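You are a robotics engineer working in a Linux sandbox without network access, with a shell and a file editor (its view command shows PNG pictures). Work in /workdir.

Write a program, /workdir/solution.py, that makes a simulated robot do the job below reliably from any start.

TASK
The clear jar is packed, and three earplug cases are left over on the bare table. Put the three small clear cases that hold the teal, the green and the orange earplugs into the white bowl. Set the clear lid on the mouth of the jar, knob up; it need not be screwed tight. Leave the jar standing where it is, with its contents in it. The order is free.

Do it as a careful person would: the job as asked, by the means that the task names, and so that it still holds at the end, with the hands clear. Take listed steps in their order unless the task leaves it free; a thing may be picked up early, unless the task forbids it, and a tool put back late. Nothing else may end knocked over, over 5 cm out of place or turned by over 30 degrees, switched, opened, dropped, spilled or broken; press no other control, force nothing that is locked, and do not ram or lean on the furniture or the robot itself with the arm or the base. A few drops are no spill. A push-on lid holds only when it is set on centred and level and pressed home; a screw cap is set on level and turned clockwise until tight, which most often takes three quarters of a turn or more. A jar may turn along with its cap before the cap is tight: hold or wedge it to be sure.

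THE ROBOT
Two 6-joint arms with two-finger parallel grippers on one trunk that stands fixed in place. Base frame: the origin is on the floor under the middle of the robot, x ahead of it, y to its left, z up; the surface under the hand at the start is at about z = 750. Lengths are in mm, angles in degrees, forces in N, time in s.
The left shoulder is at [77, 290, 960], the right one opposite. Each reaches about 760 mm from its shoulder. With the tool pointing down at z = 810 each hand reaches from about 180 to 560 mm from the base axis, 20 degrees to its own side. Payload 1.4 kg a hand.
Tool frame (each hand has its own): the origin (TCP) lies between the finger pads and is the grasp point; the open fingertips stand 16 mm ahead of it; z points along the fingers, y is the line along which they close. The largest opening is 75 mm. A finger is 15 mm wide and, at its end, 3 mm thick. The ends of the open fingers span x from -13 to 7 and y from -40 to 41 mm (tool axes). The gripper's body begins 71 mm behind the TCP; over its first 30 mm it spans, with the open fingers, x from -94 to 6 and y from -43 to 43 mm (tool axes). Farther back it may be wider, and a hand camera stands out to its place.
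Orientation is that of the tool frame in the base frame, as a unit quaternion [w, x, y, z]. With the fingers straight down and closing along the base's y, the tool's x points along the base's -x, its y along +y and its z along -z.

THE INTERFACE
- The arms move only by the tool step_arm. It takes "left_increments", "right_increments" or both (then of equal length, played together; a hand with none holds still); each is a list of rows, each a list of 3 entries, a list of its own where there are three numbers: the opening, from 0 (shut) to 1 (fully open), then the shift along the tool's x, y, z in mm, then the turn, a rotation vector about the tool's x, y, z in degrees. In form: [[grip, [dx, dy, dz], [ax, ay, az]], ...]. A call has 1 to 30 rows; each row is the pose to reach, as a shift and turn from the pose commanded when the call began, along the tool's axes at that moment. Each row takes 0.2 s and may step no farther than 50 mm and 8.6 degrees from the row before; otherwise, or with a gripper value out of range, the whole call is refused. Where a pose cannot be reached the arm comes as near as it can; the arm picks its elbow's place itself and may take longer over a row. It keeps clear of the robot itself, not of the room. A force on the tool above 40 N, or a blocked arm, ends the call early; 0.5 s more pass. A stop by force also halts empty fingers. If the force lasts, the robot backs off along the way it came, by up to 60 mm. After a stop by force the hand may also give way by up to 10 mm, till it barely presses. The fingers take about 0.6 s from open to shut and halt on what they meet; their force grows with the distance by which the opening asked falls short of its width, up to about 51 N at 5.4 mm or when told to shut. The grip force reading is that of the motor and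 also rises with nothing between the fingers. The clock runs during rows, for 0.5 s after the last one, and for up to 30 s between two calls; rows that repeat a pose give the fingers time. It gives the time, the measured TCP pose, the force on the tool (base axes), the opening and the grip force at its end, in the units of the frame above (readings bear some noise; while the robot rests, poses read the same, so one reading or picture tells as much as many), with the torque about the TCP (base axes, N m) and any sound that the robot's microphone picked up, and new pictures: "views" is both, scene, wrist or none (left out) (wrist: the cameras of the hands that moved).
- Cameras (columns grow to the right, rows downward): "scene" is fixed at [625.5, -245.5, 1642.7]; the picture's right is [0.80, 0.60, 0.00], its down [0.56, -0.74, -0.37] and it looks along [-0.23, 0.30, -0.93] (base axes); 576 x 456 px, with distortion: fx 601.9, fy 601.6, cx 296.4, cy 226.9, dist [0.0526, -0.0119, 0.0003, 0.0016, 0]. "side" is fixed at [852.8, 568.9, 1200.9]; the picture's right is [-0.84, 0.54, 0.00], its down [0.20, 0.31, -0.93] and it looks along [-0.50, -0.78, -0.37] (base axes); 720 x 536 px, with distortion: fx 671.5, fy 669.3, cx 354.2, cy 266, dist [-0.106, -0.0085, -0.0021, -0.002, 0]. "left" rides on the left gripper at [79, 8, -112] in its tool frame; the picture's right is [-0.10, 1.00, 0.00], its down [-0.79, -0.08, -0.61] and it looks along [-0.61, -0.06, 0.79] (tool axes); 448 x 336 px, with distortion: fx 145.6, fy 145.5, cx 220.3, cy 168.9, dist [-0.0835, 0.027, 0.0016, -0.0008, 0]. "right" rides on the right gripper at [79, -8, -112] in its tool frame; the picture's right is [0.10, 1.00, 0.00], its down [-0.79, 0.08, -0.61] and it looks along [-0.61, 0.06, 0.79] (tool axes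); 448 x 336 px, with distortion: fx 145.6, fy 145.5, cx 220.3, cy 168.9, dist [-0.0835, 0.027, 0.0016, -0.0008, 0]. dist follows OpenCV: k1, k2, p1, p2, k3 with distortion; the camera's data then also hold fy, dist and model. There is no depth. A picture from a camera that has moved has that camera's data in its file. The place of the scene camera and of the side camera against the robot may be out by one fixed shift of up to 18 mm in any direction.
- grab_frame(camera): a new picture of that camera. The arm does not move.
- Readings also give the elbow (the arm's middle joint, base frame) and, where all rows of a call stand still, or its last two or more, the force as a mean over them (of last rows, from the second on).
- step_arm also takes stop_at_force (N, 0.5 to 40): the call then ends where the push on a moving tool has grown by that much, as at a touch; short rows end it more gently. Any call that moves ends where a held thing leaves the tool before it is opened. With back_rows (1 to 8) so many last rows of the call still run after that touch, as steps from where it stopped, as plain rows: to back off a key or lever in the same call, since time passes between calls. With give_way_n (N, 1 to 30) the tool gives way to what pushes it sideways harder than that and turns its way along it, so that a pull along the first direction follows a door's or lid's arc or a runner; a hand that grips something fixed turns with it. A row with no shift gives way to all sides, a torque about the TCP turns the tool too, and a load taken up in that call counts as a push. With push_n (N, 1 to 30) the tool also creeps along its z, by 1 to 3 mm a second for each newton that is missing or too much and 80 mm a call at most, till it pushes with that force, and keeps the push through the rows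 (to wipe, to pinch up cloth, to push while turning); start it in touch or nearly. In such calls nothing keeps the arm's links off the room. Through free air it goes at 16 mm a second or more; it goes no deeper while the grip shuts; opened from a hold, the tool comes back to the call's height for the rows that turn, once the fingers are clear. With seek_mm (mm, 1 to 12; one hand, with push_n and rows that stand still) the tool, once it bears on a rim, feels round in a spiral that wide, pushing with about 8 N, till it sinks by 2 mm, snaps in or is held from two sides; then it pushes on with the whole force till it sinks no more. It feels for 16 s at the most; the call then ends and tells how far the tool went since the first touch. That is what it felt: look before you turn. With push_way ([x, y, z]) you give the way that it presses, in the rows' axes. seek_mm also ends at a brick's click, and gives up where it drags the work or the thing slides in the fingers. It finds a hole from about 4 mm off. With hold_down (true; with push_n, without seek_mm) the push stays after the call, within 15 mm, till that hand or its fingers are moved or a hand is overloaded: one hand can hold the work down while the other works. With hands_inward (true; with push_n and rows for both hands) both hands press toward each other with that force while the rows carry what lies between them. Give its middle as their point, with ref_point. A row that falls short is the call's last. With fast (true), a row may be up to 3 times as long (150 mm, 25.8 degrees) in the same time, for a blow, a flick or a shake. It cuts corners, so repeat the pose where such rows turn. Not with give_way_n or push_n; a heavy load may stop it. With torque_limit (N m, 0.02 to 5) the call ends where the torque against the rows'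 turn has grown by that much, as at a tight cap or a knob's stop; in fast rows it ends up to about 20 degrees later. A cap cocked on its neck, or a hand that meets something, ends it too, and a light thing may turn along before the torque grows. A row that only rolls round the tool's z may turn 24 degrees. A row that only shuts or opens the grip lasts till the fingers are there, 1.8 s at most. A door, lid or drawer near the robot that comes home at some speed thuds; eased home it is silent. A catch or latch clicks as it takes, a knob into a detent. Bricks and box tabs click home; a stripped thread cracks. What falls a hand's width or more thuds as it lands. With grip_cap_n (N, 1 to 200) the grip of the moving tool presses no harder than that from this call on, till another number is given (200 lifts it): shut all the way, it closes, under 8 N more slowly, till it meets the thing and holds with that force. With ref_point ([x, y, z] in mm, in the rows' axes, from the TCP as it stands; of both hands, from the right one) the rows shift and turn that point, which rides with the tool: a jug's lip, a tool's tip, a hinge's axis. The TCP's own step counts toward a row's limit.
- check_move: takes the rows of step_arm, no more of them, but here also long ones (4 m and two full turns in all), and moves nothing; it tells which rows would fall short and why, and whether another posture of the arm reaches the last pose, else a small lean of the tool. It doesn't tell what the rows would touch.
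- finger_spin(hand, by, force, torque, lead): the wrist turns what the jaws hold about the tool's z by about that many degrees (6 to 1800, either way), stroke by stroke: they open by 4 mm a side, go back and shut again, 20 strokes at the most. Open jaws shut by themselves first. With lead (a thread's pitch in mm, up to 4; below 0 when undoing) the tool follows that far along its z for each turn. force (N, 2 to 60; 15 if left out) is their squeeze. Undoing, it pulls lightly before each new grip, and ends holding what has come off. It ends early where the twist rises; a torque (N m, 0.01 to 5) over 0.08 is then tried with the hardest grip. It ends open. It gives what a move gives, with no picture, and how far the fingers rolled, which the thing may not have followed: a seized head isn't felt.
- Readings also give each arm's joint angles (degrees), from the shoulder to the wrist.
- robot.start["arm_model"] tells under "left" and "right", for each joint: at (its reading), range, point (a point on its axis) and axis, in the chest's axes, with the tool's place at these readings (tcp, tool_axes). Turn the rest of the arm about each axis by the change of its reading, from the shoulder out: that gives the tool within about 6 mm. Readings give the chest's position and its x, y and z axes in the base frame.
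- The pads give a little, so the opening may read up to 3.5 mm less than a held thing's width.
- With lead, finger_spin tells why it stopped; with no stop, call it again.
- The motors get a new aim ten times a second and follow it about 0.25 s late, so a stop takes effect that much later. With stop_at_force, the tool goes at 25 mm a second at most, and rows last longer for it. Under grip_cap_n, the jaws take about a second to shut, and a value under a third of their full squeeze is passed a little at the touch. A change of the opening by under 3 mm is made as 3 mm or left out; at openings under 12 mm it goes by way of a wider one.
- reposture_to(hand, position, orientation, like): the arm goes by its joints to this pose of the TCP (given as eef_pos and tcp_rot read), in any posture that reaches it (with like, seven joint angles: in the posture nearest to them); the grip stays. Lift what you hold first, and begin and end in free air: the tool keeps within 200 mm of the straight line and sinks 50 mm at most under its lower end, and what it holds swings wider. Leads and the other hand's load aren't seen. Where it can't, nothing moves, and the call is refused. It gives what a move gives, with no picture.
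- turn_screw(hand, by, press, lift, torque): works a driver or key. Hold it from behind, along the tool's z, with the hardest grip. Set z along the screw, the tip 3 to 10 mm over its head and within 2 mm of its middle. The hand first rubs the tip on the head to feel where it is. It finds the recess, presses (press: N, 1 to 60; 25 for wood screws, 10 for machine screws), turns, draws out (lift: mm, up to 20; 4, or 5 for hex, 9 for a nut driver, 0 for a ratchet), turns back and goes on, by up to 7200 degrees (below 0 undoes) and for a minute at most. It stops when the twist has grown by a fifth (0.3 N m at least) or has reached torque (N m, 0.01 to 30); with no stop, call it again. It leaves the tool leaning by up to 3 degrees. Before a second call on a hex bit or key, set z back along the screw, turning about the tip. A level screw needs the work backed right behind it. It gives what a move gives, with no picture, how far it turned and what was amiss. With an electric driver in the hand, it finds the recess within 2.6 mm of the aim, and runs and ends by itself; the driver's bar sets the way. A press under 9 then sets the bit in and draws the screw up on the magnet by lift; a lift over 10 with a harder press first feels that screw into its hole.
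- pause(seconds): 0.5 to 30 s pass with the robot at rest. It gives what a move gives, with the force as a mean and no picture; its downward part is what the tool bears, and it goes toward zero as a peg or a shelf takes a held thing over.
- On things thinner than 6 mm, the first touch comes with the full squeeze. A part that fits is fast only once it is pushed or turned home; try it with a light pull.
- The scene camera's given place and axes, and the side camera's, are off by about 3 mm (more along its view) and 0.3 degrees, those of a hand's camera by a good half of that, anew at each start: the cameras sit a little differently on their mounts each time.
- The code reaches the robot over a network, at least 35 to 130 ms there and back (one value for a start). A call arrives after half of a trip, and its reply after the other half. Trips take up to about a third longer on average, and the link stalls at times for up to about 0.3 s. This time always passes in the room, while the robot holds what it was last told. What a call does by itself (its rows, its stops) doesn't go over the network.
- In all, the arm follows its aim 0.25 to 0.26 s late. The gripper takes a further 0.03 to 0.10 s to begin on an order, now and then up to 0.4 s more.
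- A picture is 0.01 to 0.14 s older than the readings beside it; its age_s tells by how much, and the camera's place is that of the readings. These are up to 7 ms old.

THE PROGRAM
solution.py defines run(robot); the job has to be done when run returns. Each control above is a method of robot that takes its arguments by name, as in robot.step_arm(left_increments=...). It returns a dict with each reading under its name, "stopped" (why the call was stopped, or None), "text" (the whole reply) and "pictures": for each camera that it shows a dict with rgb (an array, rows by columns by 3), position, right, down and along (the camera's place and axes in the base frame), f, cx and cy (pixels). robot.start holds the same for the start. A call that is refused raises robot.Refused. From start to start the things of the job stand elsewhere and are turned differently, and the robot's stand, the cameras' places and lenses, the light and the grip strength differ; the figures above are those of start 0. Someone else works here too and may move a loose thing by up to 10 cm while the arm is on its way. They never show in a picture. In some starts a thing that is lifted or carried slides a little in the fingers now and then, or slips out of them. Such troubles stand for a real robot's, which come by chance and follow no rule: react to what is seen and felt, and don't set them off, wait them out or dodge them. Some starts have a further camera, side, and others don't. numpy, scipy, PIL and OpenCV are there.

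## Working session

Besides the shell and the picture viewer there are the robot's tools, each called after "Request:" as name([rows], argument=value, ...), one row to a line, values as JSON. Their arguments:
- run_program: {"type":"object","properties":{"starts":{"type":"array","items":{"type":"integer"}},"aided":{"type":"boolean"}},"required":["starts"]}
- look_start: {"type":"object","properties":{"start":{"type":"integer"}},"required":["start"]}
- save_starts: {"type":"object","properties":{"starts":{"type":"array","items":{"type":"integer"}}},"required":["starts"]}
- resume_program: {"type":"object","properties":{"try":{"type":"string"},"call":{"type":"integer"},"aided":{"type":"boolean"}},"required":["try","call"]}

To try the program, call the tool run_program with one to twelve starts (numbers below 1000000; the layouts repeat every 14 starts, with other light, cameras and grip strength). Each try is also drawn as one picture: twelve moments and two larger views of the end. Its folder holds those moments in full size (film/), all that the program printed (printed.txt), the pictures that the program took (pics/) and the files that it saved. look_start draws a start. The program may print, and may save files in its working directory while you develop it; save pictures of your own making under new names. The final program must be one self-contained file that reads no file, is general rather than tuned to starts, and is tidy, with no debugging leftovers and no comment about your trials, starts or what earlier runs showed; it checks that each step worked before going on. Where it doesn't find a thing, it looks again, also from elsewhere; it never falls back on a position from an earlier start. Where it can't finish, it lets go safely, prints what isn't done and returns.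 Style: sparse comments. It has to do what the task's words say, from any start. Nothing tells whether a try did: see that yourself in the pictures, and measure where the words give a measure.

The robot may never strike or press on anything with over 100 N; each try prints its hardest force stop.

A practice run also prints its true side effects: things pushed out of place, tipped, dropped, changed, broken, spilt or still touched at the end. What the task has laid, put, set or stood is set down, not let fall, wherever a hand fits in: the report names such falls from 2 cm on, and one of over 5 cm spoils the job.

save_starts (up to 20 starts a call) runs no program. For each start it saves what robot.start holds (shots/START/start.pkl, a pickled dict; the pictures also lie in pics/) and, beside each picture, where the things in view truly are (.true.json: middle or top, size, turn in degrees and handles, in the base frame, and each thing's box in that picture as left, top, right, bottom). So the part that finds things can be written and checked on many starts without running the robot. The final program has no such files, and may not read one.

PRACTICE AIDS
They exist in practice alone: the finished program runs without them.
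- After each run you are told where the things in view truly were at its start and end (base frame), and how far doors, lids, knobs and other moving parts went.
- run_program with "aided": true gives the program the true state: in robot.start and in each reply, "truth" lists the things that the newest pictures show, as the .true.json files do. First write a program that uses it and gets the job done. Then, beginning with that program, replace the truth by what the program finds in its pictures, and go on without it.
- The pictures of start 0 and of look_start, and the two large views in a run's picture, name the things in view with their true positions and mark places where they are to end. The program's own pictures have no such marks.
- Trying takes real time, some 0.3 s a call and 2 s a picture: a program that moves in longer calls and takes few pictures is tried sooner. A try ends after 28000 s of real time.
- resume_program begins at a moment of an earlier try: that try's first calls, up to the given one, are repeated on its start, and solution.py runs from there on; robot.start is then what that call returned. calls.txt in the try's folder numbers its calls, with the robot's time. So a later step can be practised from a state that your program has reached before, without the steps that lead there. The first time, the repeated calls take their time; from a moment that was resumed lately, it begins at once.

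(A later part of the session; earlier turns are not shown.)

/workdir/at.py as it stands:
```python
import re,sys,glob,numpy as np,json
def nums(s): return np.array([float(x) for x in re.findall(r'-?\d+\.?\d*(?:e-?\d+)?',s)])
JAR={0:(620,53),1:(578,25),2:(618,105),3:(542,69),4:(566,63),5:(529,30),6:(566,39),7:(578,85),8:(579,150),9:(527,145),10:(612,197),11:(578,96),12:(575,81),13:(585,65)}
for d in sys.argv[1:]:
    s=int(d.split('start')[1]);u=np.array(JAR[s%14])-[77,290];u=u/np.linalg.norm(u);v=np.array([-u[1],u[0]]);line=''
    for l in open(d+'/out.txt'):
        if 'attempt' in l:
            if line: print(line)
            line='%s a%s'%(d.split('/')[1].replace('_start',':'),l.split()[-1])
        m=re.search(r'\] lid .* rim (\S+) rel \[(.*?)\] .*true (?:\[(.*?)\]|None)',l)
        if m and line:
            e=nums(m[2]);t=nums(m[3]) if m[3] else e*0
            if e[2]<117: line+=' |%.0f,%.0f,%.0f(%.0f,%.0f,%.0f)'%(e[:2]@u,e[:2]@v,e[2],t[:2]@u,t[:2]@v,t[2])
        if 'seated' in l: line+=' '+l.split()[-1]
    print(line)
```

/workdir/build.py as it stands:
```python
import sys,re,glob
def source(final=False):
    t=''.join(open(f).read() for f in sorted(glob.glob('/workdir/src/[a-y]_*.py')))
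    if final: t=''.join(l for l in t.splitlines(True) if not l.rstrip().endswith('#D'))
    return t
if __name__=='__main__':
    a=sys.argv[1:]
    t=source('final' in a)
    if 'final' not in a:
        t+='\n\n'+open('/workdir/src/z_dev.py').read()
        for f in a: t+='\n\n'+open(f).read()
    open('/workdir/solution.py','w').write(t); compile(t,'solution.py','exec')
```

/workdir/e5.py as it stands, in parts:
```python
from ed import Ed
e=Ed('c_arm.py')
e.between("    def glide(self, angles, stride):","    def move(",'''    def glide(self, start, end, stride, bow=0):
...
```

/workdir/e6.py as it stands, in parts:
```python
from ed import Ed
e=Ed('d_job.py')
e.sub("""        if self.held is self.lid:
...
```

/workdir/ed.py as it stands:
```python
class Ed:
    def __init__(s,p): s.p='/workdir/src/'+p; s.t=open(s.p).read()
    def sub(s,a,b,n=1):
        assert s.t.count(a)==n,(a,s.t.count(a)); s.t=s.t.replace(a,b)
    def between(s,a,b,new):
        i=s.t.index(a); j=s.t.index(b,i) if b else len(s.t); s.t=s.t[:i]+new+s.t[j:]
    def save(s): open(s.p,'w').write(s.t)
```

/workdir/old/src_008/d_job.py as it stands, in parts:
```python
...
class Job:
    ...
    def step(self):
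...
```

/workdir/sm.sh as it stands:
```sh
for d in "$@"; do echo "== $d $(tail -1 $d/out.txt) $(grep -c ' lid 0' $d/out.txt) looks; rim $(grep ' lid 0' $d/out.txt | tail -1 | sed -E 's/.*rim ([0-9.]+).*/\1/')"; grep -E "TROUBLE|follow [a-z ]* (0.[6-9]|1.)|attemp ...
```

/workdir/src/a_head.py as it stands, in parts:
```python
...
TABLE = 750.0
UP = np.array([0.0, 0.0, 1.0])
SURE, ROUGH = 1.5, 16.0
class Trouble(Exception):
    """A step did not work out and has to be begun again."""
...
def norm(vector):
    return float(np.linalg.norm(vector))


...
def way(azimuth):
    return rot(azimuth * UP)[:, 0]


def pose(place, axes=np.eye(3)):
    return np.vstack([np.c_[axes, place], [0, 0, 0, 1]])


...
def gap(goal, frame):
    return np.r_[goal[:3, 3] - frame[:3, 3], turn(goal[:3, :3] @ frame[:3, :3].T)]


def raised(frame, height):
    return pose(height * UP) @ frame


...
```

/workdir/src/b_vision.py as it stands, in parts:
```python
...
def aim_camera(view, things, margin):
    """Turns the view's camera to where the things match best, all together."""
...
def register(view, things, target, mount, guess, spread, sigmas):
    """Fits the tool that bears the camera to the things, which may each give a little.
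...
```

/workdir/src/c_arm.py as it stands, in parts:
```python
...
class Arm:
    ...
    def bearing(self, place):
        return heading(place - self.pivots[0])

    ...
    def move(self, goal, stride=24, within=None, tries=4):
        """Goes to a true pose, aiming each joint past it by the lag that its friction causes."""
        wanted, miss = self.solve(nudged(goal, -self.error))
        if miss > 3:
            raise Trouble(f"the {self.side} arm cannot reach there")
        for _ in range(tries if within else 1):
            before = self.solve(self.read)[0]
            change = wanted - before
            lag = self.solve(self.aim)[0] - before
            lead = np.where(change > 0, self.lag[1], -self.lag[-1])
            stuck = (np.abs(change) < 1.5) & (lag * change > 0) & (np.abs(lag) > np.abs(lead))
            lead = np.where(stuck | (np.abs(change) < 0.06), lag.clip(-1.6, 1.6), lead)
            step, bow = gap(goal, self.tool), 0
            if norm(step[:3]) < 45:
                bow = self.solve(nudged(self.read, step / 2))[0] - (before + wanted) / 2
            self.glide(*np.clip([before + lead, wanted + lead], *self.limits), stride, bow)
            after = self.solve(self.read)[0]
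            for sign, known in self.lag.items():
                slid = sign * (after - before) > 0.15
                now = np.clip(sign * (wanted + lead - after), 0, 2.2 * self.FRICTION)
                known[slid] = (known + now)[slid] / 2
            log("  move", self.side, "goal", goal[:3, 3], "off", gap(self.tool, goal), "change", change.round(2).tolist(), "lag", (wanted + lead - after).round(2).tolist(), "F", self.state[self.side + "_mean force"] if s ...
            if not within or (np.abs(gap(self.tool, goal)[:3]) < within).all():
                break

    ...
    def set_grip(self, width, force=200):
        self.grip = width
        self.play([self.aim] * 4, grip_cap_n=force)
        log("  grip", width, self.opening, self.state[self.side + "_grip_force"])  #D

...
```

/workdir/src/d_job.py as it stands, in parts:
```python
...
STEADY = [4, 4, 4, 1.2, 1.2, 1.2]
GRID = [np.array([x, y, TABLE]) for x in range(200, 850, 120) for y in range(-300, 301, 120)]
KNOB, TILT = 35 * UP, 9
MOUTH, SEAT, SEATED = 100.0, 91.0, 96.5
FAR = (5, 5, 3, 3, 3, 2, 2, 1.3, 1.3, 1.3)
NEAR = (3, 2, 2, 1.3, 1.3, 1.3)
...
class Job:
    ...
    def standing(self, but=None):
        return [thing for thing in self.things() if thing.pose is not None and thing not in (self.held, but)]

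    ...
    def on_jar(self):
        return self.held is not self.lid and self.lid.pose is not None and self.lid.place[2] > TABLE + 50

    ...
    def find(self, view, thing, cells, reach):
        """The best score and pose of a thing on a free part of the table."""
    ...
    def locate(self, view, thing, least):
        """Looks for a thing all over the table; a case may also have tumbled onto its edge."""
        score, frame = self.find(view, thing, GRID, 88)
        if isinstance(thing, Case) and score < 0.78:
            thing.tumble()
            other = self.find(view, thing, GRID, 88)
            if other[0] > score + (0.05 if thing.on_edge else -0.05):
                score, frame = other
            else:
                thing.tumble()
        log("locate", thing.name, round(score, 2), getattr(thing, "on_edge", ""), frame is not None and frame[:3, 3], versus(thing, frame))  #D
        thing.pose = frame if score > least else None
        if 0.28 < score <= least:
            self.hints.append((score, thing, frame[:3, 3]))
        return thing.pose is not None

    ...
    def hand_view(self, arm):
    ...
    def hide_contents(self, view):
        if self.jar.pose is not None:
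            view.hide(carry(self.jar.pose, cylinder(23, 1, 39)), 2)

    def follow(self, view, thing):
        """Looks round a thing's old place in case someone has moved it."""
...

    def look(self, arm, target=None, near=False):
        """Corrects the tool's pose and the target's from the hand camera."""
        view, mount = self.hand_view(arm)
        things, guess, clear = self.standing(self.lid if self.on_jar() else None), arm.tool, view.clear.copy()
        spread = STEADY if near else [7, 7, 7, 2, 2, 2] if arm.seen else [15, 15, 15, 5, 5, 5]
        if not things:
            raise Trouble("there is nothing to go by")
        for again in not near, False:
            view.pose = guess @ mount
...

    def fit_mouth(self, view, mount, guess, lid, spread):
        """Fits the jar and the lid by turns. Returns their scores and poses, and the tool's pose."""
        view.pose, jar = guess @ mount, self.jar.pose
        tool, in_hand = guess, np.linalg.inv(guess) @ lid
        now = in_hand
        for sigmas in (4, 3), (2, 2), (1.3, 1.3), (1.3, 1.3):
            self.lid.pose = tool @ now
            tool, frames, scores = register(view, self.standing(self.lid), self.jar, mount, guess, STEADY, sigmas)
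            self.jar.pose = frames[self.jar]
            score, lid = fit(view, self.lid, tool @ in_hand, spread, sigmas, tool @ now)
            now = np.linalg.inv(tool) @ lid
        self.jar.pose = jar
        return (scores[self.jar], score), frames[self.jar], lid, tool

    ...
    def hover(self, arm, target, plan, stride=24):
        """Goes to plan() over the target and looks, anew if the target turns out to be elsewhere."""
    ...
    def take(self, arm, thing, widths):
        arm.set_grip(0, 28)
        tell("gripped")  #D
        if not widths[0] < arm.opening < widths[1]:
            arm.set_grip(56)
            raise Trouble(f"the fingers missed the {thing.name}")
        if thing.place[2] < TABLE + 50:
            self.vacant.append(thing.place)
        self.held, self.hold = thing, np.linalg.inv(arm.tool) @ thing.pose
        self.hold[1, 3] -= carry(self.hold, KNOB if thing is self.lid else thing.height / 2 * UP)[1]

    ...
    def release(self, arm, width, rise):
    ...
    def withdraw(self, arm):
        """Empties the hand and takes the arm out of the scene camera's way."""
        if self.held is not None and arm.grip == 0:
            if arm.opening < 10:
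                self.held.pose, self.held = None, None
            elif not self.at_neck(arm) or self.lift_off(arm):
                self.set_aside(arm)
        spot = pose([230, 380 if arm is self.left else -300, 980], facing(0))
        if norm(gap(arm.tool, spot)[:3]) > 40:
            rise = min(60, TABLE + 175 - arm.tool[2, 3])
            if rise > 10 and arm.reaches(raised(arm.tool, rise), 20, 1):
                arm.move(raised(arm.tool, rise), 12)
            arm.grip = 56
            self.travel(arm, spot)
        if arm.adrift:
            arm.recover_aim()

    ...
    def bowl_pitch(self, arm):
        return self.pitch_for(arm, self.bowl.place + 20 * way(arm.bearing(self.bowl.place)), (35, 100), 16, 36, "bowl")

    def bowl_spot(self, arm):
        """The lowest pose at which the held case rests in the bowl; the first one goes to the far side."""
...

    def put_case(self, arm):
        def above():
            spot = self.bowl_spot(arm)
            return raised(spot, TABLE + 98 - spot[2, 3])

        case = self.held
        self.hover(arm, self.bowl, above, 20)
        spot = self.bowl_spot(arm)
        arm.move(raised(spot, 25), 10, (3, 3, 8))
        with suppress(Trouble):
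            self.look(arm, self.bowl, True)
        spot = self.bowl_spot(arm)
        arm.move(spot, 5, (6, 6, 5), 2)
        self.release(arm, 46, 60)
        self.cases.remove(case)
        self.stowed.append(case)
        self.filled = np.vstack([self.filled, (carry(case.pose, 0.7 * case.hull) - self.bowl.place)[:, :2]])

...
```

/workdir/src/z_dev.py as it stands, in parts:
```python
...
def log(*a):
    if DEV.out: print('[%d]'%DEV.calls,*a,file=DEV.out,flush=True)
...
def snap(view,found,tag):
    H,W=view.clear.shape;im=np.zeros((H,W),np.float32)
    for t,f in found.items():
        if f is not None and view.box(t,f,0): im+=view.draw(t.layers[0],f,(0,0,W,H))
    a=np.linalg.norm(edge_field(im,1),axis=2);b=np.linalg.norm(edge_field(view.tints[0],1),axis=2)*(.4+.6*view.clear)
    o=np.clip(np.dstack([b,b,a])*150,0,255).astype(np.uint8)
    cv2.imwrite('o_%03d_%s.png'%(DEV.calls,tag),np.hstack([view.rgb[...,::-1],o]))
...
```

View /workdir/v/a.png

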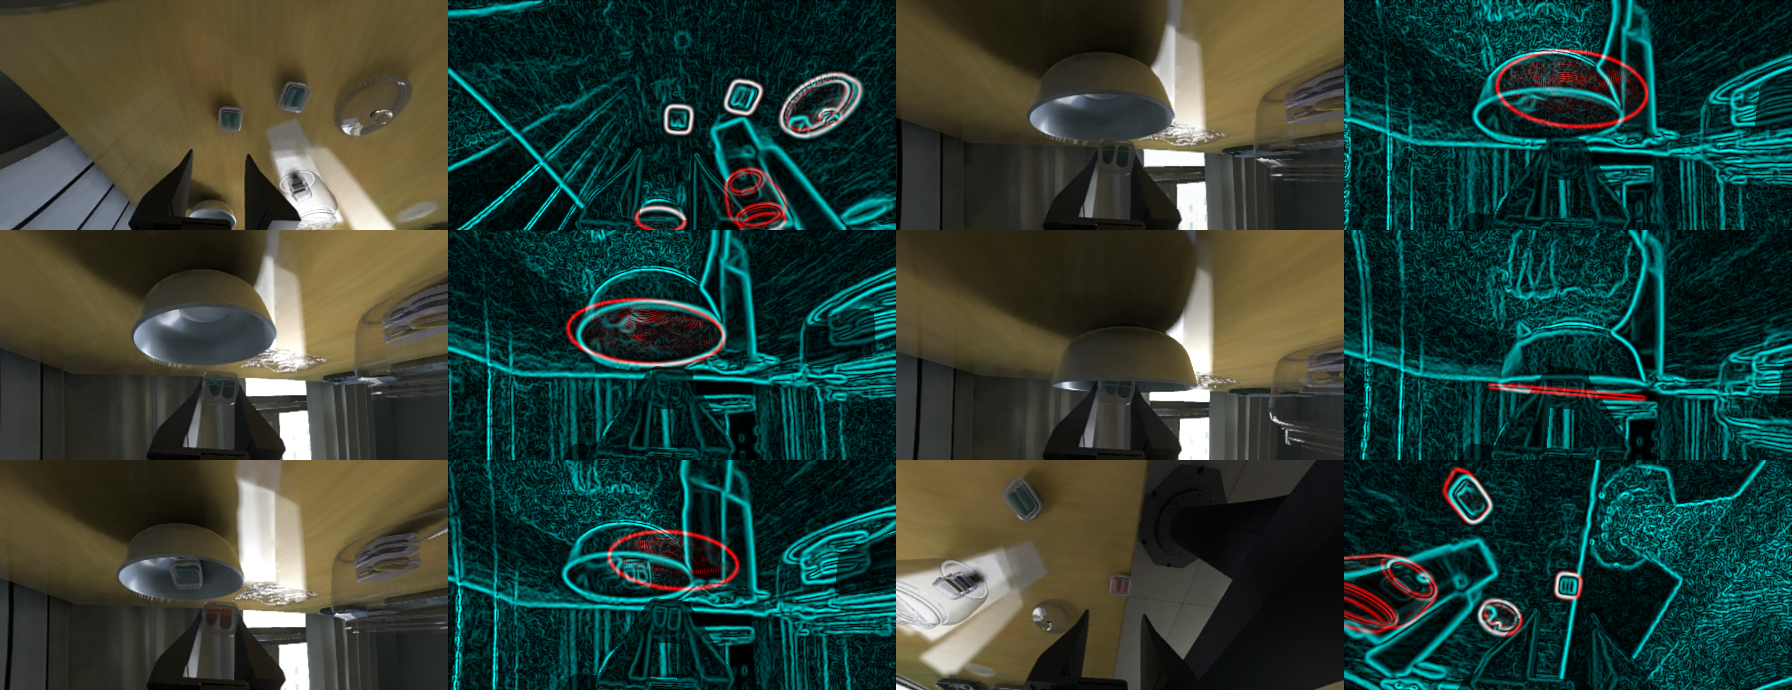

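```bash
cd /workdir; cat > e7.py <<'E'
from ed import Ed
e=Ed('d_job.py')
e.sub("""GRID = [np.array([x, y, TABLE]) for x in range(200, 850, 120) for y in range(-300, 301, 120)]
""","")
e.sub("""        score, frame = self.find(view, thing, GRID, 88)
""","""        steps = np.linspace(-300, 300, 6 if view.pose[2, 3] > TABLE + 350 else 13)
        cells = [np.array([500 + x, y, TABLE]) for x in steps for y in steps]
        score, frame = self.find(view, thing, cells, 88)
""")
e.sub("other = self.find(view, thing, GRID, 88)","other = self.find(view, thing, cells, 88)")
e.between("    def look(self, arm, target=None, near=False):","    def fit_mouth(",'''    def match(self, arm, view, mount, things, target, near):
        """Fits the view to the map; after a long move the arm may sag otherwise than before."""
        spread = STEADY if near else [9, 9, 9, 2.5, 2.5, 2.5] if arm.seen else [15, 15, 15, 5, 5, 5]
        clear, fits = view.clear, []
        for sag in [0] if near else [0, 18, -18]:
            view.pose, view.clear = raised(arm.tool, -sag) @ mount, clear.copy()
            if not near:
                aim_camera(view, things, 35 if arm.seen else 45)
            self.hide_contents(view)
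            tool, frames, scores = register(view, things, target, mount, arm.tool, spread, NEAR if near else FAR)
            log("look", target and target.name, sag or "", "err", gap(tool, arm.read), "moved", target and gap(frames[target], target.pose)[[0, 1, 5]], {t.name[:3] + str(i): round(s, 2) for i, (t, s) in enumerate(scores.items())})  #D
            fits.append((tool, frames, scores))
            if scores.get(target, max(scores.values())) > 0.75:
                break
        view.clear = clear
        return max(fits, key=lambda found: sum(found[2].values()) + 2 * found[2].get(target, 0))

    def look(self, arm, target=None, near=False):
        """Corrects the tool's pose and the target's from the hand camera."""
        view, mount = self.hand_view(arm)
        things = self.standing(self.lid if self.on_jar() else None)
        if not things:
            raise Trouble("there is nothing to go by")
        for again in not near, False:
            tool, frames, scores = self.match(arm, view, mount, things, target, near)
            error, best = gap(tool, arm.read), max(scores.values())
            view.pose = tool @ mount  #D
            snap(view, frames, "look")  #D
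            sound = norm(error[:3]) < 55 and norm(error[3:]) < 15
            lost = [thing for thing, score in scores.items() if (score < 0.5 if thing is target else score and score < 0.25)]
            view.pose = (tool if sound and best > 0.7 else arm.tool) @ mount
            if not again or not sum(self.follow(view, thing) for thing in (lost if sound else things)):
                break
        # Glare can wash the target out; a faint match does where the tool's pose is known from elsewhere.
        if not sound or scores.get(target, best) < (0.25 if near or best > 0.7 else 0.5):
            raise Trouble(f"the {target.name if target else 'table'} does not look as expected")
        arm.error, arm.seen = error, True
        for thing in things:
            if thing is target or thing.slack > SURE and scores[thing] > 0.65:
                thing.pose, thing.slack = frames[thing], max(SURE, thing.slack / 1.6)

''')
e.sub("""        if self.held is not None and arm.grip == 0:
            if arm.opening < 10:
""","""        if self.held is not None and arm.grip == 0:
            arm.set_grip(0, SQUEEZE)
            if arm.opening < 10:
""")
e.sub("arm.set_grip(0, 28)","arm.set_grip(0, SQUEEZE)")
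e.sub("KNOB, TILT = 35 * UP, 9\n","KNOB, TILT, SQUEEZE = 35 * UP, 9, 28\n")
e.between("    def put_case(self, arm):","        self.release(arm, 46, 60)",'''    def put_case(self, arm):
        def above(rise, least=0):
            # The flatter the hand, the lower its camera.
            spot, extra = self.bowl_spot(arm), 1.7 * max(0, self.bowl_pitch(arm) - 28)
            spot = raised(spot, max(rise, TABLE + least - spot[2, 3]))
            return pose(extra * (UP - 0.4 * way(arm.bearing(self.bowl.place)))) @ spot

        case = self.held
        self.hover(arm, self.bowl, lambda: above(25, 98), 20)
        arm.move(above(25), 10, (3, 3, 8))
        with suppress(Trouble):
            self.look(arm, self.bowl, True)
        arm.move(self.bowl_spot(arm), 5, (6, 6, 5), 2)
''')
e.save()
e=Ed('c_arm.py')
e.sub("if norm(step[:3]) < 45:","if norm(step[:3]) < 70:")
e.save()
E
python e7.py; python build.py; grep -n "GRID" src/*.py; grep -n -A12 "def put_case" src/d_job.py | head -5
```

```text
452:    def put_case(self, arm):
453-        def above(rise, least=0):
454-            # The flatter the hand, the lower its camera.
455-            spot, extra = self.bowl_spot(arm), 1.7 * max(0, self.bowl_pitch(arm) - 28)
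456-            spot = raised(spot, max(rise, TABLE + least - spot[2, 3]))
```

Request:
run_program(starts=[206,30,44,39,33,34], aided=true)

```text
start 206: the program ran to its end; ended at 463 s after 194 calls; force stops 0; side effects: none; picture: runs/019_start206/film.png
truly, at the start (base frame, mm): earplug case middle [382.0, 102.0, 755.0], turned 88.0 degrees; bowl middle [603.0, -133.0, 773.0], turned 93.0 degrees; earplug case middle [409.0, -27.0, 755.0], turned 141.0 degrees; earplug case middle [333.0, 45.0, 755.0], turned -153.0 degrees; jar lid middle [460.0, 170.0, 772.0], turned 180.0 degrees; knobbed jar middle [612.0, 197.0, 800.0], turned -121.0 degrees; case lid middle [409.0, -27.0, 765.0], turned to -0.0 degrees (shut 0.0, open 170.0); case lid middle [382.0, 102.0, 765.0], turned to -0.0 degrees (shut 0.0, open 170.0); earplug middle [403.0, -24.0, 757.0], turned -126.0 degrees; earplug middle [382.0, 108.0, 757.0], turned -179.0 degrees; earplug middle [415.0, -31.0, 757.0], turned 55.0 degrees; earplug middle [383.0, 95.0, 757.0], turned 1.0 degrees; case lid middle [333.0, 45.0, 765.0], turned to -0.0 degrees (shut 0.0, open 170.0); earplug middle [327.0, 41.0, 757.0], turned -60.0 degrees; earplug middle [339.0, 49.0, 757.0], turned 120.0 degrees; case lid middle [612.0, 197.0, 785.0], turned to -0.0 degrees (shut 0.0, open 170.0)
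truly, at the end (base frame, mm): earplug case middle [592.0, -138.0, 762.0], turned 110.0 degrees; bowl middle [603.0, -133.0, 773.0], turned 93.0 degrees; earplug case middle [630.0, -126.0, 769.0], turned 105.0 degrees; earplug case middle [585.0, -143.0, 780.0], turned 109.0 degrees; jar lid middle [617.0, 197.0, 863.0], turned -172.0 degrees; knobbed jar middle [617.0, 197.0, 800.0], turned -120.0 degrees; case lid middle [586.0, -143.0, 790.0], turned to -0.0 degrees (shut 0.0, open 170.0); earplug middle [588.0, -147.0, 782.0], turned 22.0 degrees; earplug middle [581.0, -135.0, 782.0], turned -158.0 degrees; case lid middle [593.0, -138.0, 772.0], turned to -0.0 degrees (shut 0.0, open 170.0); earplug middle [592.0, -143.0, 764.0], turned 22.0 degrees; earplug middle [588.0, -131.0, 764.0], turned -158.0 degrees
truly, parts that move: case lid turns from 0 (shut) to 170 (open) degrees: -0 at the start, -0 to -0 on the way, -0 at the end; case lid turns from 0 (shut) to 170 (open) degrees: -0 at the start, -0 to -0 on the way, -0 at the end; case lid turns from 0 (shut) to 170 (open) degrees: -0 at the start, -0 to -0 on the way, -0 at the end; case lid turns from 0 (shut) to 170 (open) degrees: -0 at the start, -0 to -0 on the way, -0 at the end; case lid turns from 0 (shut) to 170 (open) degrees: -0 at the start, -0 to -0 on the way, -0 at the end; case lid turns from 0 (shut) to 170 (open) degrees: -0 at the start, -0 to -0 on the way, -0 at the end; case lid turns from 0 (shut) to 170 (open) degrees: -0 at the start, -0 to -0 on the way, -0 at the end; case lid turns from 0 (shut) to 170 (open) degrees: -0 at the start, -0 to -0 on the way, -0 at the end
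Done: the three cases are in the bowl and the lid is on the jar.

start 30: the program ran to its end; ended at 370 s after 160 calls; force stops 0; side effects: none; picture: runs/019_start30/film.png
truly, at the start (base frame, mm): earplug case middle [433.0, 63.0, 755.0], turned -107.0 degrees; bowl middle [699.0, -96.0, 773.0], turned 78.0 degrees; earplug case middle [456.0, -27.0, 755.0], turned 80.0 degrees; earplug case middle [324.0, 80.0, 755.0], turned -1.0 degrees; jar lid middle [460.0, 170.0, 772.0], turned 180.0 degrees; knobbed jar middle [618.0, 105.0, 800.0], turned 28.0 degrees; case lid middle [324.0, 80.0, 765.0], turned to -0.0 degrees (shut 0.0, open 170.0); earplug middle [317.0, 79.0, 757.0], turned -88.0 degrees; earplug middle [331.0, 81.0, 757.0], turned 92.0 degrees; case lid middle [433.0, 63.0, 765.0], turned to -0.0 degrees (shut 0.0, open 170.0); earplug middle [434.0, 70.0, 757.0], turned 166.0 degrees; case lid middle [456.0, -27.0, 765.0], turned to -0.0 degrees (shut 0.0, open 170.0); earplug middle [456.0, -34.0, 757.0], turned -7.0 degrees; earplug middle [432.0, 57.0, 757.0], turned -14.0 degrees; earplug middle [456.0, -20.0, 757.0], turned 173.0 degrees; case lid middle [618.0, 105.0, 785.0], turned to -0.0 degrees (shut 0.0, open 170.0)
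truly, at the end (base frame, mm): earplug case middle [684.0, -97.0, 762.0], turned -82.0 degrees; bowl middle [696.0, -95.0, 773.0], turned 74.0 degrees; earplug case middle [724.0, -91.0, 769.0], turned 99.0 degrees; earplug case middle [711.0, -73.0, 783.0], turned -72.0 degrees; jar lid middle [625.0, 103.0, 863.0], turned 179.0 degrees; knobbed jar middle [625.0, 103.0, 800.0], turned 32.0 degrees; ceiling light switch middle [29.0, -448.0, 1302.0], turned to 6.0 degrees (shut -6.0, open 6.0)
truly, parts that move: case lid turns from 0 (shut) to 170 (open) degrees: -0 at the start, -0 to -0 on the way, -0 at the end; case lid turns from 0 (shut) to 170 (open) degrees: -0 at the start, -0 to -0 on the way, -0 at the end; case lid turns from 0 (shut) to 170 (open) degrees: -0 at the start, -0 to -0 on the way, -0 at the end; case lid turns from 0 (shut) to 170 (open) degrees: -0 at the start, -0 to -0 on the way, -0 at the end; ceiling light switch turns from -6 (shut) to 6 (open) degrees: 6 at the start, 6 to 6 on the way, 6 at the end; case lid turns from 0 (shut) to 170 (open) degrees: -0 at the start, -0 to -0 on the way, -0 at the end; case lid turns from 0 (shut) to 170 (open) degrees: -0 at the start, -0 to -0 on the way, -0 at the end; case lid turns from 0 (shut) to 170 (open) degrees: -0 at the start, -0 to -0 on the way, -0 at the end
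Done: the three cases are in the bowl and the lid is on the jar.

start 44: the program ran to its end; ended at 397 s after 165 calls; force stops 0; side effects: none; picture: runs/019_start44/film.png
truly, at the start (base frame, mm): earplug case middle [433.0, 63.0, 755.0], turned -107.0 degrees; bowl middle [699.0, -96.0, 773.0], turned 78.0 degrees; earplug case middle [456.0, -27.0, 755.0], turned 80.0 degrees; earplug case middle [324.0, 80.0, 755.0], turned -1.0 degrees; jar lid middle [460.0, 170.0, 772.0], turned 180.0 degrees; knobbed jar middle [618.0, 105.0, 800.0], turned 28.0 degrees; case lid middle [324.0, 80.0, 765.0], turned to -0.0 degrees (shut 0.0, open 170.0); earplug middle [317.0, 79.0, 757.0], turned -88.0 degrees; earplug middle [331.0, 81.0, 757.0], turned 92.0 degrees; case lid middle [433.0, 63.0, 765.0], turned to -0.0 degrees (shut 0.0, open 170.0); earplug middle [434.0, 70.0, 757.0], turned 166.0 degrees; case lid middle [456.0, -27.0, 765.0], turned to -0.0 degrees (shut 0.0, open 170.0); earplug middle [432.0, 56.0, 757.0], turned -14.0 degrees; earplug middle [456.0, -34.0, 757.0], turned -7.0 degrees; earplug middle [456.0, -20.0, 757.0], turned 173.0 degrees; case lid middle [618.0, 105.0, 785.0], turned to -0.0 degrees (shut 0.0, open 170.0)
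truly, at the end (base frame, mm): earplug case middle [688.0, -103.0, 762.0], turned -69.0 degrees; bowl middle [697.0, -96.0, 773.0], turned 82.0 degrees; earplug case middle [726.0, -87.0, 771.0], turned 109.0 degrees; earplug case middle [714.0, -85.0, 785.0], turned -69.0 degrees; jar lid middle [626.0, 101.0, 863.0], turned -180.0 degrees; knobbed jar middle [626.0, 101.0, 800.0], turned 34.0 degrees
truly, parts that move: case lid turns from 0 (shut) to 170 (open) degrees: -0 at the start, -0 to -0 on the way, -0 at the end; case lid turns from 0 (shut) to 170 (open) degrees: -0 at the start, -0 to -0 on the way, -0 at the end; case lid turns from 0 (shut) to 170 (open) degrees: -0 at the start, -0 to -0 on the way, -0 at the end; case lid turns from 0 (shut) to 170 (open) degrees: -0 at the start, -0 to -0 on the way, -0 at the end; case lid turns from 0 (shut) to 170 (open) degrees: -0 at the start, -0 to -0 on the way, -0 at the end; case lid turns from 0 (shut) to 170 (open) degrees: -0 at the start, -0 to -0 on the way, -0 at the end; case lid turns from 0 (shut) to 170 (open) degrees: -0 at the start, -0 to -0 on the way, -0 at the end; case lid turns from 0 (shut) to 170 (open) degrees: -0 at the start, -0 to -0 on the way, -0 at the end
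Done: the three cases are in the bowl and the lid is on the jar.

start 39: the program ran to its end; ended at 385 s after 168 calls; force stops 0; side effects: none; picture: runs/019_start39/film.png
truly, at the start (base frame, mm): earplug case middle [451.0, -26.0, 755.0], turned -133.0 degrees; bowl middle [669.0, -140.0, 773.0], turned -169.0 degrees; earplug case middle [419.0, -114.0, 755.0], turned -142.0 degrees; earplug case middle [294.0, 19.0, 755.0], turned -118.0 degrees; jar lid middle [410.0, 70.0, 772.0], turned 180.0 degrees; knobbed jar middle [578.0, 96.0, 800.0], turned 173.0 degrees; case lid middle [294.0, 19.0, 765.0], turned to -0.0 degrees (shut 0.0, open 170.0); case lid middle [419.0, -114.0, 765.0], turned to -0.0 degrees (shut 0.0, open 170.0); earplug middle [296.0, 25.0, 757.0], turned 155.0 degrees; earplug middle [414.0, -119.0, 757.0], turned -49.0 degrees; earplug middle [291.0, 12.0, 757.0], turned -25.0 degrees; earplug middle [424.0, -109.0, 757.0], turned 131.0 degrees; case lid middle [451.0, -26.0, 765.0], turned to -0.0 degrees (shut 0.0, open 170.0); earplug middle [447.0, -31.0, 757.0], turned -40.0 degrees; earplug middle [455.0, -20.0, 757.0], turned 140.0 degrees; earplug middle [570.0, 95.0, 777.0]
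truly, at the end (base frame, mm): earplug case middle [696.0, -133.0, 770.0], turned -75.0 degrees; bowl middle [668.0, -140.0, 773.0], turned -167.0 degrees; earplug case middle [666.0, -144.0, 771.0], turned -75.0 degrees; earplug case middle [646.0, -149.0, 778.0], turned -71.0 degrees; jar lid middle [585.0, 94.0, 863.0], turned -168.0 degrees; knobbed jar middle [585.0, 94.0, 800.0], turned 177.0 degrees; case lid middle [603.0, 442.0, 769.0], turned to -0.0 degrees (shut 0.0, open 170.0); spare case middle [603.0, 442.0, 759.0], turned -96.0 degrees; case lid middle [604.0, 522.0, 769.0], turned to -0.0 degrees (shut 0.0, open 170.0)
truly, parts that move: case lid turns from 0 (shut) to 170 (open) degrees: -0 at the start, -0 to -0 on the way, -0 at the end; case lid turns from 0 (shut) to 170 (open) degrees: -0 at the start, -0 to -0 on the way, -0 at the end; case lid turns from 0 (shut) to 170 (open) degrees: -0 at the start, -0 to -0 on the way, -0 at the end; case lid turns from 0 (shut) to 170 (open) degrees: -0 at the start, -0 to -0 on the way, -0 at the end; case lid turns from 0 (shut) to 170 (open) degrees: -0 at the start, -0 to -0 on the way, -0 at the end; case lid turns from 0 (shut) to 170 (open) degrees: -0 at the start, -0 to -0 on the way, -0 at the end; case lid turns from 0 (shut) to 170 (open) degrees: -0 at the start, -0 to -0 on the way, -0 at the end; case lid turns from 0 (shut) to 170 (open) degrees: -0 at the start, -0 to -0 on the way, -0 at the end
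Done: the three cases are in the bowl and the lid is on the jar.

start 33: the program ran to its end; ended at 331 s after 157 calls; force stops 0; side effects: none; picture: runs/019_start33/film.png
truly, at the start (base frame, mm): earplug case middle [360.0, -28.0, 755.0], turned 21.0 degrees; bowl middle [510.0, -187.0, 773.0], turned -110.0 degrees; earplug case middle [318.0, -110.0, 755.0], turned -134.0 degrees; earplug case middle [250.0, -30.0, 755.0], turned 104.0 degrees; jar lid middle [360.0, 70.0, 772.0], turned 180.0 degrees; knobbed jar middle [529.0, 30.0, 800.0], turned 60.0 degrees; case lid middle [318.0, -110.0, 765.0], turned to -0.0 degrees (shut 0.0, open 170.0); earplug middle [314.0, -115.0, 757.0], turned -41.0 degrees; earplug middle [322.0, -105.0, 757.0], turned 139.0 degrees; case lid middle [250.0, -30.0, 765.0], turned to -0.0 degrees (shut 0.0, open 170.0); case lid middle [360.0, -28.0, 765.0], turned to -0.0 degrees (shut 0.0, open 170.0); earplug middle [252.0, -36.0, 757.0], turned 17.0 degrees; earplug middle [354.0, -32.0, 757.0], turned -66.0 degrees; earplug middle [248.0, -24.0, 757.0], turned -163.0 degrees; earplug middle [366.0, -25.0, 757.0], turned 114.0 degrees; case lid middle [529.0, 30.0, 785.0], turned to -0.0 degrees (shut 0.0, open 170.0)
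truly, at the end (base frame, mm): earplug case middle [491.0, -190.0, 771.0], turned -74.0 degrees; bowl middle [510.0, -185.0, 773.0], turned -109.0 degrees; earplug case middle [528.0, -181.0, 766.0], turned -74.0 degrees; earplug case middle [518.0, -160.0, 779.0], turned 98.0 degrees; jar lid middle [537.0, 28.0, 863.0], turned -173.0 degrees; knobbed jar middle [537.0, 28.0, 800.0], turned 68.0 degrees; case lid middle [490.0, -190.0, 781.0], turned to -0.0 degrees (shut 0.0, open 170.0); earplug middle [493.0, -197.0, 773.0], turned 18.0 degrees; earplug middle [488.0, -185.0, 773.0], turned -162.0 degrees; case lid middle [515.0, -154.0, 787.0], turned to -0.0 degrees (shut 0.0, open 170.0); earplug middle [515.0, -160.0, 781.0], turned 16.0 degrees; case lid middle [526.0, -181.0, 776.0], turned to -0.0 degrees (shut 0.0, open 170.0); earplug middle [514.0, -152.0, 774.0], turned -163.0 degrees; earplug middle [531.0, -189.0, 768.0], turned 20.0 degrees; earplug middle [526.0, -176.0, 768.0], turned -160.0 degrees; sorting tray middle [580.0, 480.0, 761.0], turned -88.0 degrees
truly, parts that move: case lid turns from 0 (shut) to 170 (open) degrees: -0 at the start, -0 to -0 on the way, -0 at the end; case lid turns from 0 (shut) to 170 (open) degrees: -0 at the start, -0 to -0 on the way, -0 at the end; case lid turns from 0 (shut) to 170 (open) degrees: -0 at the start, -0 to -0 on the way, -0 at the end; case lid turns from 0 (shut) to 170 (open) degrees: -0 at the start, -0 to -0 on the way, -0 at the end; case lid turns from 0 (shut) to 170 (open) degrees: -0 at the start, -0 to -0 on the way, -0 at the end; case lid turns from 0 (shut) to 170 (open) degrees: -0 at the start, -0 to -0 on the way, -0 at the end; case lid turns from 0 (shut) to 170 (open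) degrees: -0 at the start, -0 to -0 on the way, -0 at the end; case lid turns from 0 (shut) to 170 (open) degrees: 0.1 at the start, 0.1 to 0.1 on the way, 0.1 at the end
Done: the three cases are in the bowl and the lid is on the jar.

start 34: the program ran to its end; ended at 339 s after 156 calls; force stops 0; side effects: none; picture: runs/019_start34/film.png
truly, at the start (base frame, mm): earplug case middle [433.0, 13.0, 755.0], turned -150.0 degrees; bowl middle [532.0, -135.0, 773.0], turned 150.0 degrees; earplug case middle [404.0, -58.0, 755.0], turned 108.0 degrees; earplug case middle [303.0, 4.0, 755.0], turned 160.0 degrees; jar lid middle [410.0, 120.0, 772.0], turned 180.0 degrees; knobbed jar middle [566.0, 39.0, 800.0], turned -97.0 degrees; case lid middle [404.0, -58.0, 765.0], turned to -0.0 degrees (shut 0.0, open 170.0); earplug middle [407.0, -64.0, 757.0], turned 22.0 degrees; earplug middle [401.0, -52.0, 757.0], turned -159.0 degrees; case lid middle [303.0, 4.0, 765.0], turned to -0.0 degrees (shut 0.0, open 170.0); earplug middle [310.0, 2.0, 757.0], turned 73.0 degrees; earplug middle [296.0, 5.0, 757.0], turned -107.0 degrees; case lid middle [433.0, 13.0, 765.0], turned to -0.0 degrees (shut 0.0, open 170.0); earplug middle [428.0, 9.0, 757.0], turned -57.0 degrees; earplug middle [439.0, 17.0, 757.0], turned 123.0 degrees; case lid middle [566.0, 39.0, 785.0], turned to -0.0 degrees (shut 0.0, open 170.0)
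truly, at the end (base frame, mm): earplug case middle [521.0, -143.0, 762.0], turned -67.0 degrees; bowl middle [531.0, -139.0, 773.0], turned 154.0 degrees; earplug case middle [556.0, -130.0, 768.0], turned 112.0 degrees; earplug case middle [531.0, -163.0, 777.0], turned 100.0 degrees; jar lid middle [571.0, 38.0, 863.0], turned -178.0 degrees; knobbed jar middle [571.0, 38.0, 800.0], turned -93.0 degrees; case lid middle [533.0, -168.0, 785.0], turned to -0.0 degrees (shut 0.0, open 170.0); earplug middle [531.0, -163.0, 780.0], turned -168.0 degrees; earplug middle [534.0, -172.0, 773.0], turned 14.0 degrees; case lid middle [520.0, -143.0, 772.0], turned to -0.0 degrees (shut 0.0, open 170.0); earplug middle [525.0, -146.0, 764.0], turned 27.0 degrees; earplug middle [517.0, -135.0, 764.0], turned -155.0 degrees; case lid middle [553.0, -132.0, 778.0], turned to -0.0 degrees (shut 0.0, open 170.0); earplug middle [555.0, -138.0, 769.0], turned 24.0 degrees; earplug middle [550.0, -125.0, 769.0], turned -155.0 degrees
truly, parts that move: case lid turns from 0 (shut) to 170 (open) degrees: -0 at the start, -0 to -0 on the way, -0 at the end; case lid turns from 0 (shut) to 170 (open) degrees: -0 at the start, -0 to -0 on the way, -0 at the end; case lid turns from 0 (shut) to 170 (open) degrees: -0 at the start, -0 to -0 on the way, -0 at the end; case lid turns from 0 (shut) to 170 (open) degrees: -0 at the start, -0 to -0 on the way, -0 at the end; case lid turns from 0 (shut) to 170 (open) degrees: -0 at the start, -0 to -0 on the way, -0 at the end; case lid turns from 0 (shut) to 170 (open) degrees: -0 at the start, -0 to -0 on the way, -0 at the end; case lid turns from 0 (shut) to 170 (open) degrees: -0 at the start, -0 to -0 on the way, -0 at the end; case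 lid turns from 0 (shut) to 170 (open) degrees: -0 at the start, -0 to -0 on the way, -0 at the end
Done: the three cases are in the bowl and the lid is on the jar.
```

```bash
cd /workdir; python at.py runs/019*; sh sm.sh runs/019*; grep -E "hint|locate jar" runs/019_start206/out.txt | cut -c1-120; grep -hE "look bowl" runs/019_start{30,44,39}/out.txt | cut -c1-130| sed -E 's/ +/ /g'
```

```text
019:206 a0 |-6,1,115(-10,1,117) |-8,2,98(-11,1,101) |2,-0,97(-3,0,99) |0,0,95(-2,1,97) |0,-0,94(0,0,95) |-2,0,91(0,0,91) True
019:30 a0 |-8,1,114(-9,2,113) |-6,1,100(-8,2,100) |-3,0,95(-4,1,95) |-0,-1,94(-1,-0,93) |-2,-0,91(0,0,91) True
019:33 a0 |-6,1,110(-10,3,111) |-6,3,100(-11,4,102) |-2,0,99(-5,1,101) |-0,0,99(-4,1,101) |-0,-1,90(1,-0,91) |-2,-0,91(0,0,91) True
019:34 a0 |-8,0,116(-12,1,118) |-8,1,110(-11,2,112) |-9,1,98(-12,2,100) |-1,-0,97(-3,2,99) |1,-1,98(-2,-0,99) |1,-0,92(1,0,95) |-3,0,90(0,0,91) True
019:39 a0 |-7,2,112(-9,3,112) |-1,-2,102(-5,-1,102)
019:39 a1 |-8,0,112(-10,0,111) |-8,1,100(-10,0,100) |-3,0,96(-3,-0,95) |-3,-0,92(0,-1,90) |-3,0,92(0,0,91) True
019:44 a0 |-7,-1,115(-9,-0,115) |-6,1,99(-9,1,100) |-2,1,98(-5,0,98) |-2,0,95(-4,-0,95) |-2,0,91(-1,-0,90) |-2,-0,92(0,0,91) True
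== runs/019_start206 [194] real time 868.3527500629425 10 looks; rim 93.4
== runs/019_start30 [160] real time 644.5046057701111 10 looks; rim 91.4
== runs/019_start33 [157] real time 575.6383922100067 12 looks; rim 93.6
[74] check_move: right hand would fall short: row 4 (row 4: the arm would meet the robot's body; short by 4.0 mm and 0.0 degrees; no clear posture reaches the last pose f
[76] check_move: right hand would fall short: row 4 (row 4: the arm would meet the robot's body; short by 4.0 mm and 0.0 degrees; no clear posture reaches the last pose f
== runs/019_start34 [156] real time 543.2685735225677 11 looks; rim 91.9
== runs/019_start39 [168] real time 675.0419716835022 14 looks; rim 92.5
[145] lift off [ 0.3 -0.1 13.5] [ 0.3 -0.6  0.6] [ -5.   1. 114.] tilt 10 jar [578.  95.] 0
[146] attempt 1
== runs/019_start44 [165] real time 721.1273491382599 11 looks; rim 91.9
[5] locate jar 0.25  [ 268.3 -346.   750. ] vs true [-343.7 -543. ]
[9] locate jar 0.3  [ 868.6 -152.9  750. ] vs true [ 256.6 -349.9]
[16] locate jar 0.46  [691.8 322.2 750. ] vs true [ 79.8 125.2]
[23] locate jar 0.13  [668.3 315.8 750. ] vs true [ 56.3 118.8]
[29] locate jar 0.4  [542.9 -65.9 750. ] vs true [ -69.1 -262.9]
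[32] locate jar 0.72  [598.5 206.3 750. ] vs true [-13.5   9.3]
[32] hint jar [598.5 206.3 750. ]
[37] locate jar 0.73  [606.1 189.2 750. ] vs true [-5.9 -7.8]
[26] look bowl err [ -4.5 -8.8 -21.7 1.4 7.2 -5.3] moved [ 5.9 -11.1 0. ] {'bow0': 0.85, 'jar1': 0.0, 'lid2': 0.0, 'ora3
[28] look bowl err [ -4.5 -8.8 -22.6 2.1 7.2 -5.3] moved [-1. 1.3 0. ] {'bow0': 0.89, 'jar1': 0.0, 'lid2': 0.0, 'ora3': 
[61] look bowl err [ 0.8 -9.9 -20.3 1.3 7.3 -4.5] moved [ 12.6 -12.5 0. ] {'bow0': 0.93, 'jar1': 0.1, 'lid2': 0.0, 'ora3
[64] look bowl err [ 1.1 -10. -21.8 2. 7.6 -4.4] moved [-1.4 0.1 0. ] {'bow0': 0.89, 'jar1': -0.03, 'lid2': 0.0, 'ora3'
[66] look bowl err [ 1.1 -10.1 -20.9 2.3 7.5 -4.4] moved [-1.1 3.7 0. ] {'bow0': 0.91, 'jar1': 0.06, 'lid2': 0.0, 'ora3':
[99] look bowl err [ 0.9 -19.8 -21.3 1.3 7.2 -6.6] moved [ 9.3 -22.1 0. ] {'bow0': 0.86, 'jar1': 0.05, 'lid2': 0.0}
[102] look bowl err [ 0.8 -19.8 -21.3 1.8 6.9 -6.6] moved [0.3 0.1 0. ] {'bow0': 0.84, 'jar1': 0.0, 'lid2': 0.0}
[104] look bowl err [ 0.8 -19.9 -21.4 1.8 6.8 -6.6] moved [-0.3 3.1 0. ] {'bow0': 0.87, 'jar1': 0.0, 'lid2': 0.0}
[26] look bowl err [ -2.4 -12. -19.8 1.6 6.5 -5.4] moved [ 4.6 -10.1 0. ] {'bow0': 0.85, 'jar1': 0.0, 'lid2': 0.0, 'ora3
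[28] look bowl err [ -2.3 -12. -20.3 2.3 6.6 -5.4] moved [-1.2 0.4 0. ] {'bow0': 0.89, 'jar1': 0.0, 'lid2': 0.0, 'ora3': 
[61] look bowl err [ 3.2 -12.7 -18.9 1.4 6.7 -4.7] moved [ 11.2 -11.2 0. ] {'bow0': 0.94, 'jar1': 0.12, 'lid2': 0.0, 'ora
[64] look bowl err [ 3.5 -12.7 -21.6 2.3 6.1 -4.7] moved [-1.7 0.1 0. ] {'bow0': 0.92, 'jar1': 0.2, 'lid2': 0.0, 'ora3': 
[66] look bowl err [ 3.5 -12.8 -19.5 2.6 6.7 -4.7] moved [-0.3 3.4 0. ] {'bow0': 0.91, 'jar1': -0.03, 'lid2': 0.0, 'ora3'
[99] look bowl err [ 2. -18.5 -19.3 1.4 6.4 -5.9] moved [ 8.7 -16.2 0. ] {'bow0': 0.85, 'jar1': 0.11, 'lid2': 0.0}
[102] look bowl err [ 1.8 -18.6 -21. 2.2 6.2 -5.8] moved [0.6 0.2 0. ] {'bow0': 0.85, 'jar1': 0.0, 'lid2': 0.0}
[104] look bowl err [ 1.9 -18.7 -20.4 2.5 6.6 -5.8] moved [-1.8 3. 0. ] {'bow0': 0.88, 'jar1': 0.0, 'lid2': 0.0}
[26] look bowl err [ 3.9 -4.3 1.1 1.5 0.7 -2.4] moved [ 4.5 -4.5 0. ] {'bow0': 0.81, 'jar1': 0.0, 'lid2': 0.0, 'ora3': 0.0, '
[28] look bowl err [ 3.9 -4.3 0.1 1.6 1.1 -2.4] moved [-0.5 0.5 0. ] {'bow0': 0.84, 'jar1': 0.0, 'lid2': 0.0, 'ora3': 0.0, '
[59] look bowl err [ 3.8 -3.8 2.1 1.6 1. -2.4] moved [ 5.7 -4.1 0. ] {'bow0': 0.9, 'jar1': 0.0, 'lid2': 0.0, 'ora3': 0.0}
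[61] look bowl err [ 3.8 -3.8 1.6 1.7 1.8 -2.4] moved [0.3 1.8 0. ] {'bow0': 0.9, 'jar1': 0.0, 'lid2': 0.0, 'ora3': 0.0}
[94] look bowl err [ 0.7 -0.3 0.9 1.8 0.1 -1.4] moved [ 3.4 -0.8 0. ] {'bow0': 0.9, 'jar1': 0.55, 'lid2': 0.0}
[96] look bowl err [ 0.7 -0.3 1.6 1.6 1.3 -1.5] moved [-0.8 0.3 0. ] {'bow0': 0.91, 'jar1': 0.44, 'lid2': 0.0}
```

```bash
cd /workdir; ls; wc -l src/*.py; cat build.py; cat src/a_head.py
```

```text
X.pkl
at.py
build.py
cal.py
cal.txt
cal2.py
cam.py
col.py
crops.py
dev.py
e1.py
e2.py
e3.py
e4.py
e5.py
e6.py
e7.py
ed.py
ex.py
f1.py
kin.py
kin_c.py
mont.py
old
pics
runs
shape.json
shots
show.py
sm.sh
solution.py
src
start0
summ.py
t1.py
t2.py
t3.py
t4.py
t5.py
t6.py
t7.py
t8.py
t9.py
tru.py
v
vis.py
x1.py
x2.py
x3.py
   67 src/a_head.py
  340 src/b_vision.py
  186 src/c_arm.py
  664 src/d_job.py
   41 src/z_dev.py
 1298 total
import sys,re,glob
def source(final=False):
    t=''.join(open(f).read() for f in sorted(glob.glob('/workdir/src/[a-y]_*.py')))
    if final: t=''.join(l for l in t.splitlines(True) if not l.rstrip().endswith('#D'))
    return t
if __name__=='__main__':
    a=sys.argv[1:]
    t=source('final' in a)
    if 'final' not in a:
        t+='\n\n'+open('/workdir/src/z_dev.py').read()
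        for f in a: t+='\n\n'+open(f).read()
    open('/workdir/solution.py','w').write(t); compile(t,'solution.py','exec')
"""Puts the three loose earplug cases into the bowl and sets the lid on the jar."""
import itertools
from collections import Counter
from contextlib import suppress

import cv2
import numpy as np
from scipy.spatial.transform import Rotation

TABLE = 750.0
UP = np.array([0.0, 0.0, 1.0])
SURE, ROUGH = 1.5, 16.0


class Trouble(Exception):
    """A step did not work out and has to be begun again."""


def rot(degrees):
    return Rotation.from_rotvec(np.radians(degrees)).as_matrix()


def turn(matrix):
    return np.degrees(Rotation.from_matrix(matrix).as_rotvec())


def norm(vector):
    return float(np.linalg.norm(vector))


def apart(a, b):
    return norm(a[:2] - b[:2])


def heading(vector):
    return np.degrees(np.arctan2(vector[1], vector[0]))


def way(azimuth):
    return rot(azimuth * UP)[:, 0]


def pose(place, axes=np.eye(3)):
    return np.vstack([np.c_[axes, place], [0, 0, 0, 1]])


def carry(frame, points):
    return np.asarray(points) @ frame[:3, :3].T + frame[:3, 3]


def nudged(frame, change):
    """The pose shifted and turned about its own origin, in base axes."""
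    return pose(frame[:3, 3] + change[:3], rot(change[3:]) @ frame[:3, :3])


def gap(goal, frame):
    return np.r_[goal[:3, 3] - frame[:3, 3], turn(goal[:3, :3] @ frame[:3, :3].T)]


def raised(frame, height):
    return pose(height * UP) @ frame


def cylinder(radius, *heights):
    return np.array([radius * way(a) + z * UP for a in range(0, 360, 20) for z in heights])
```

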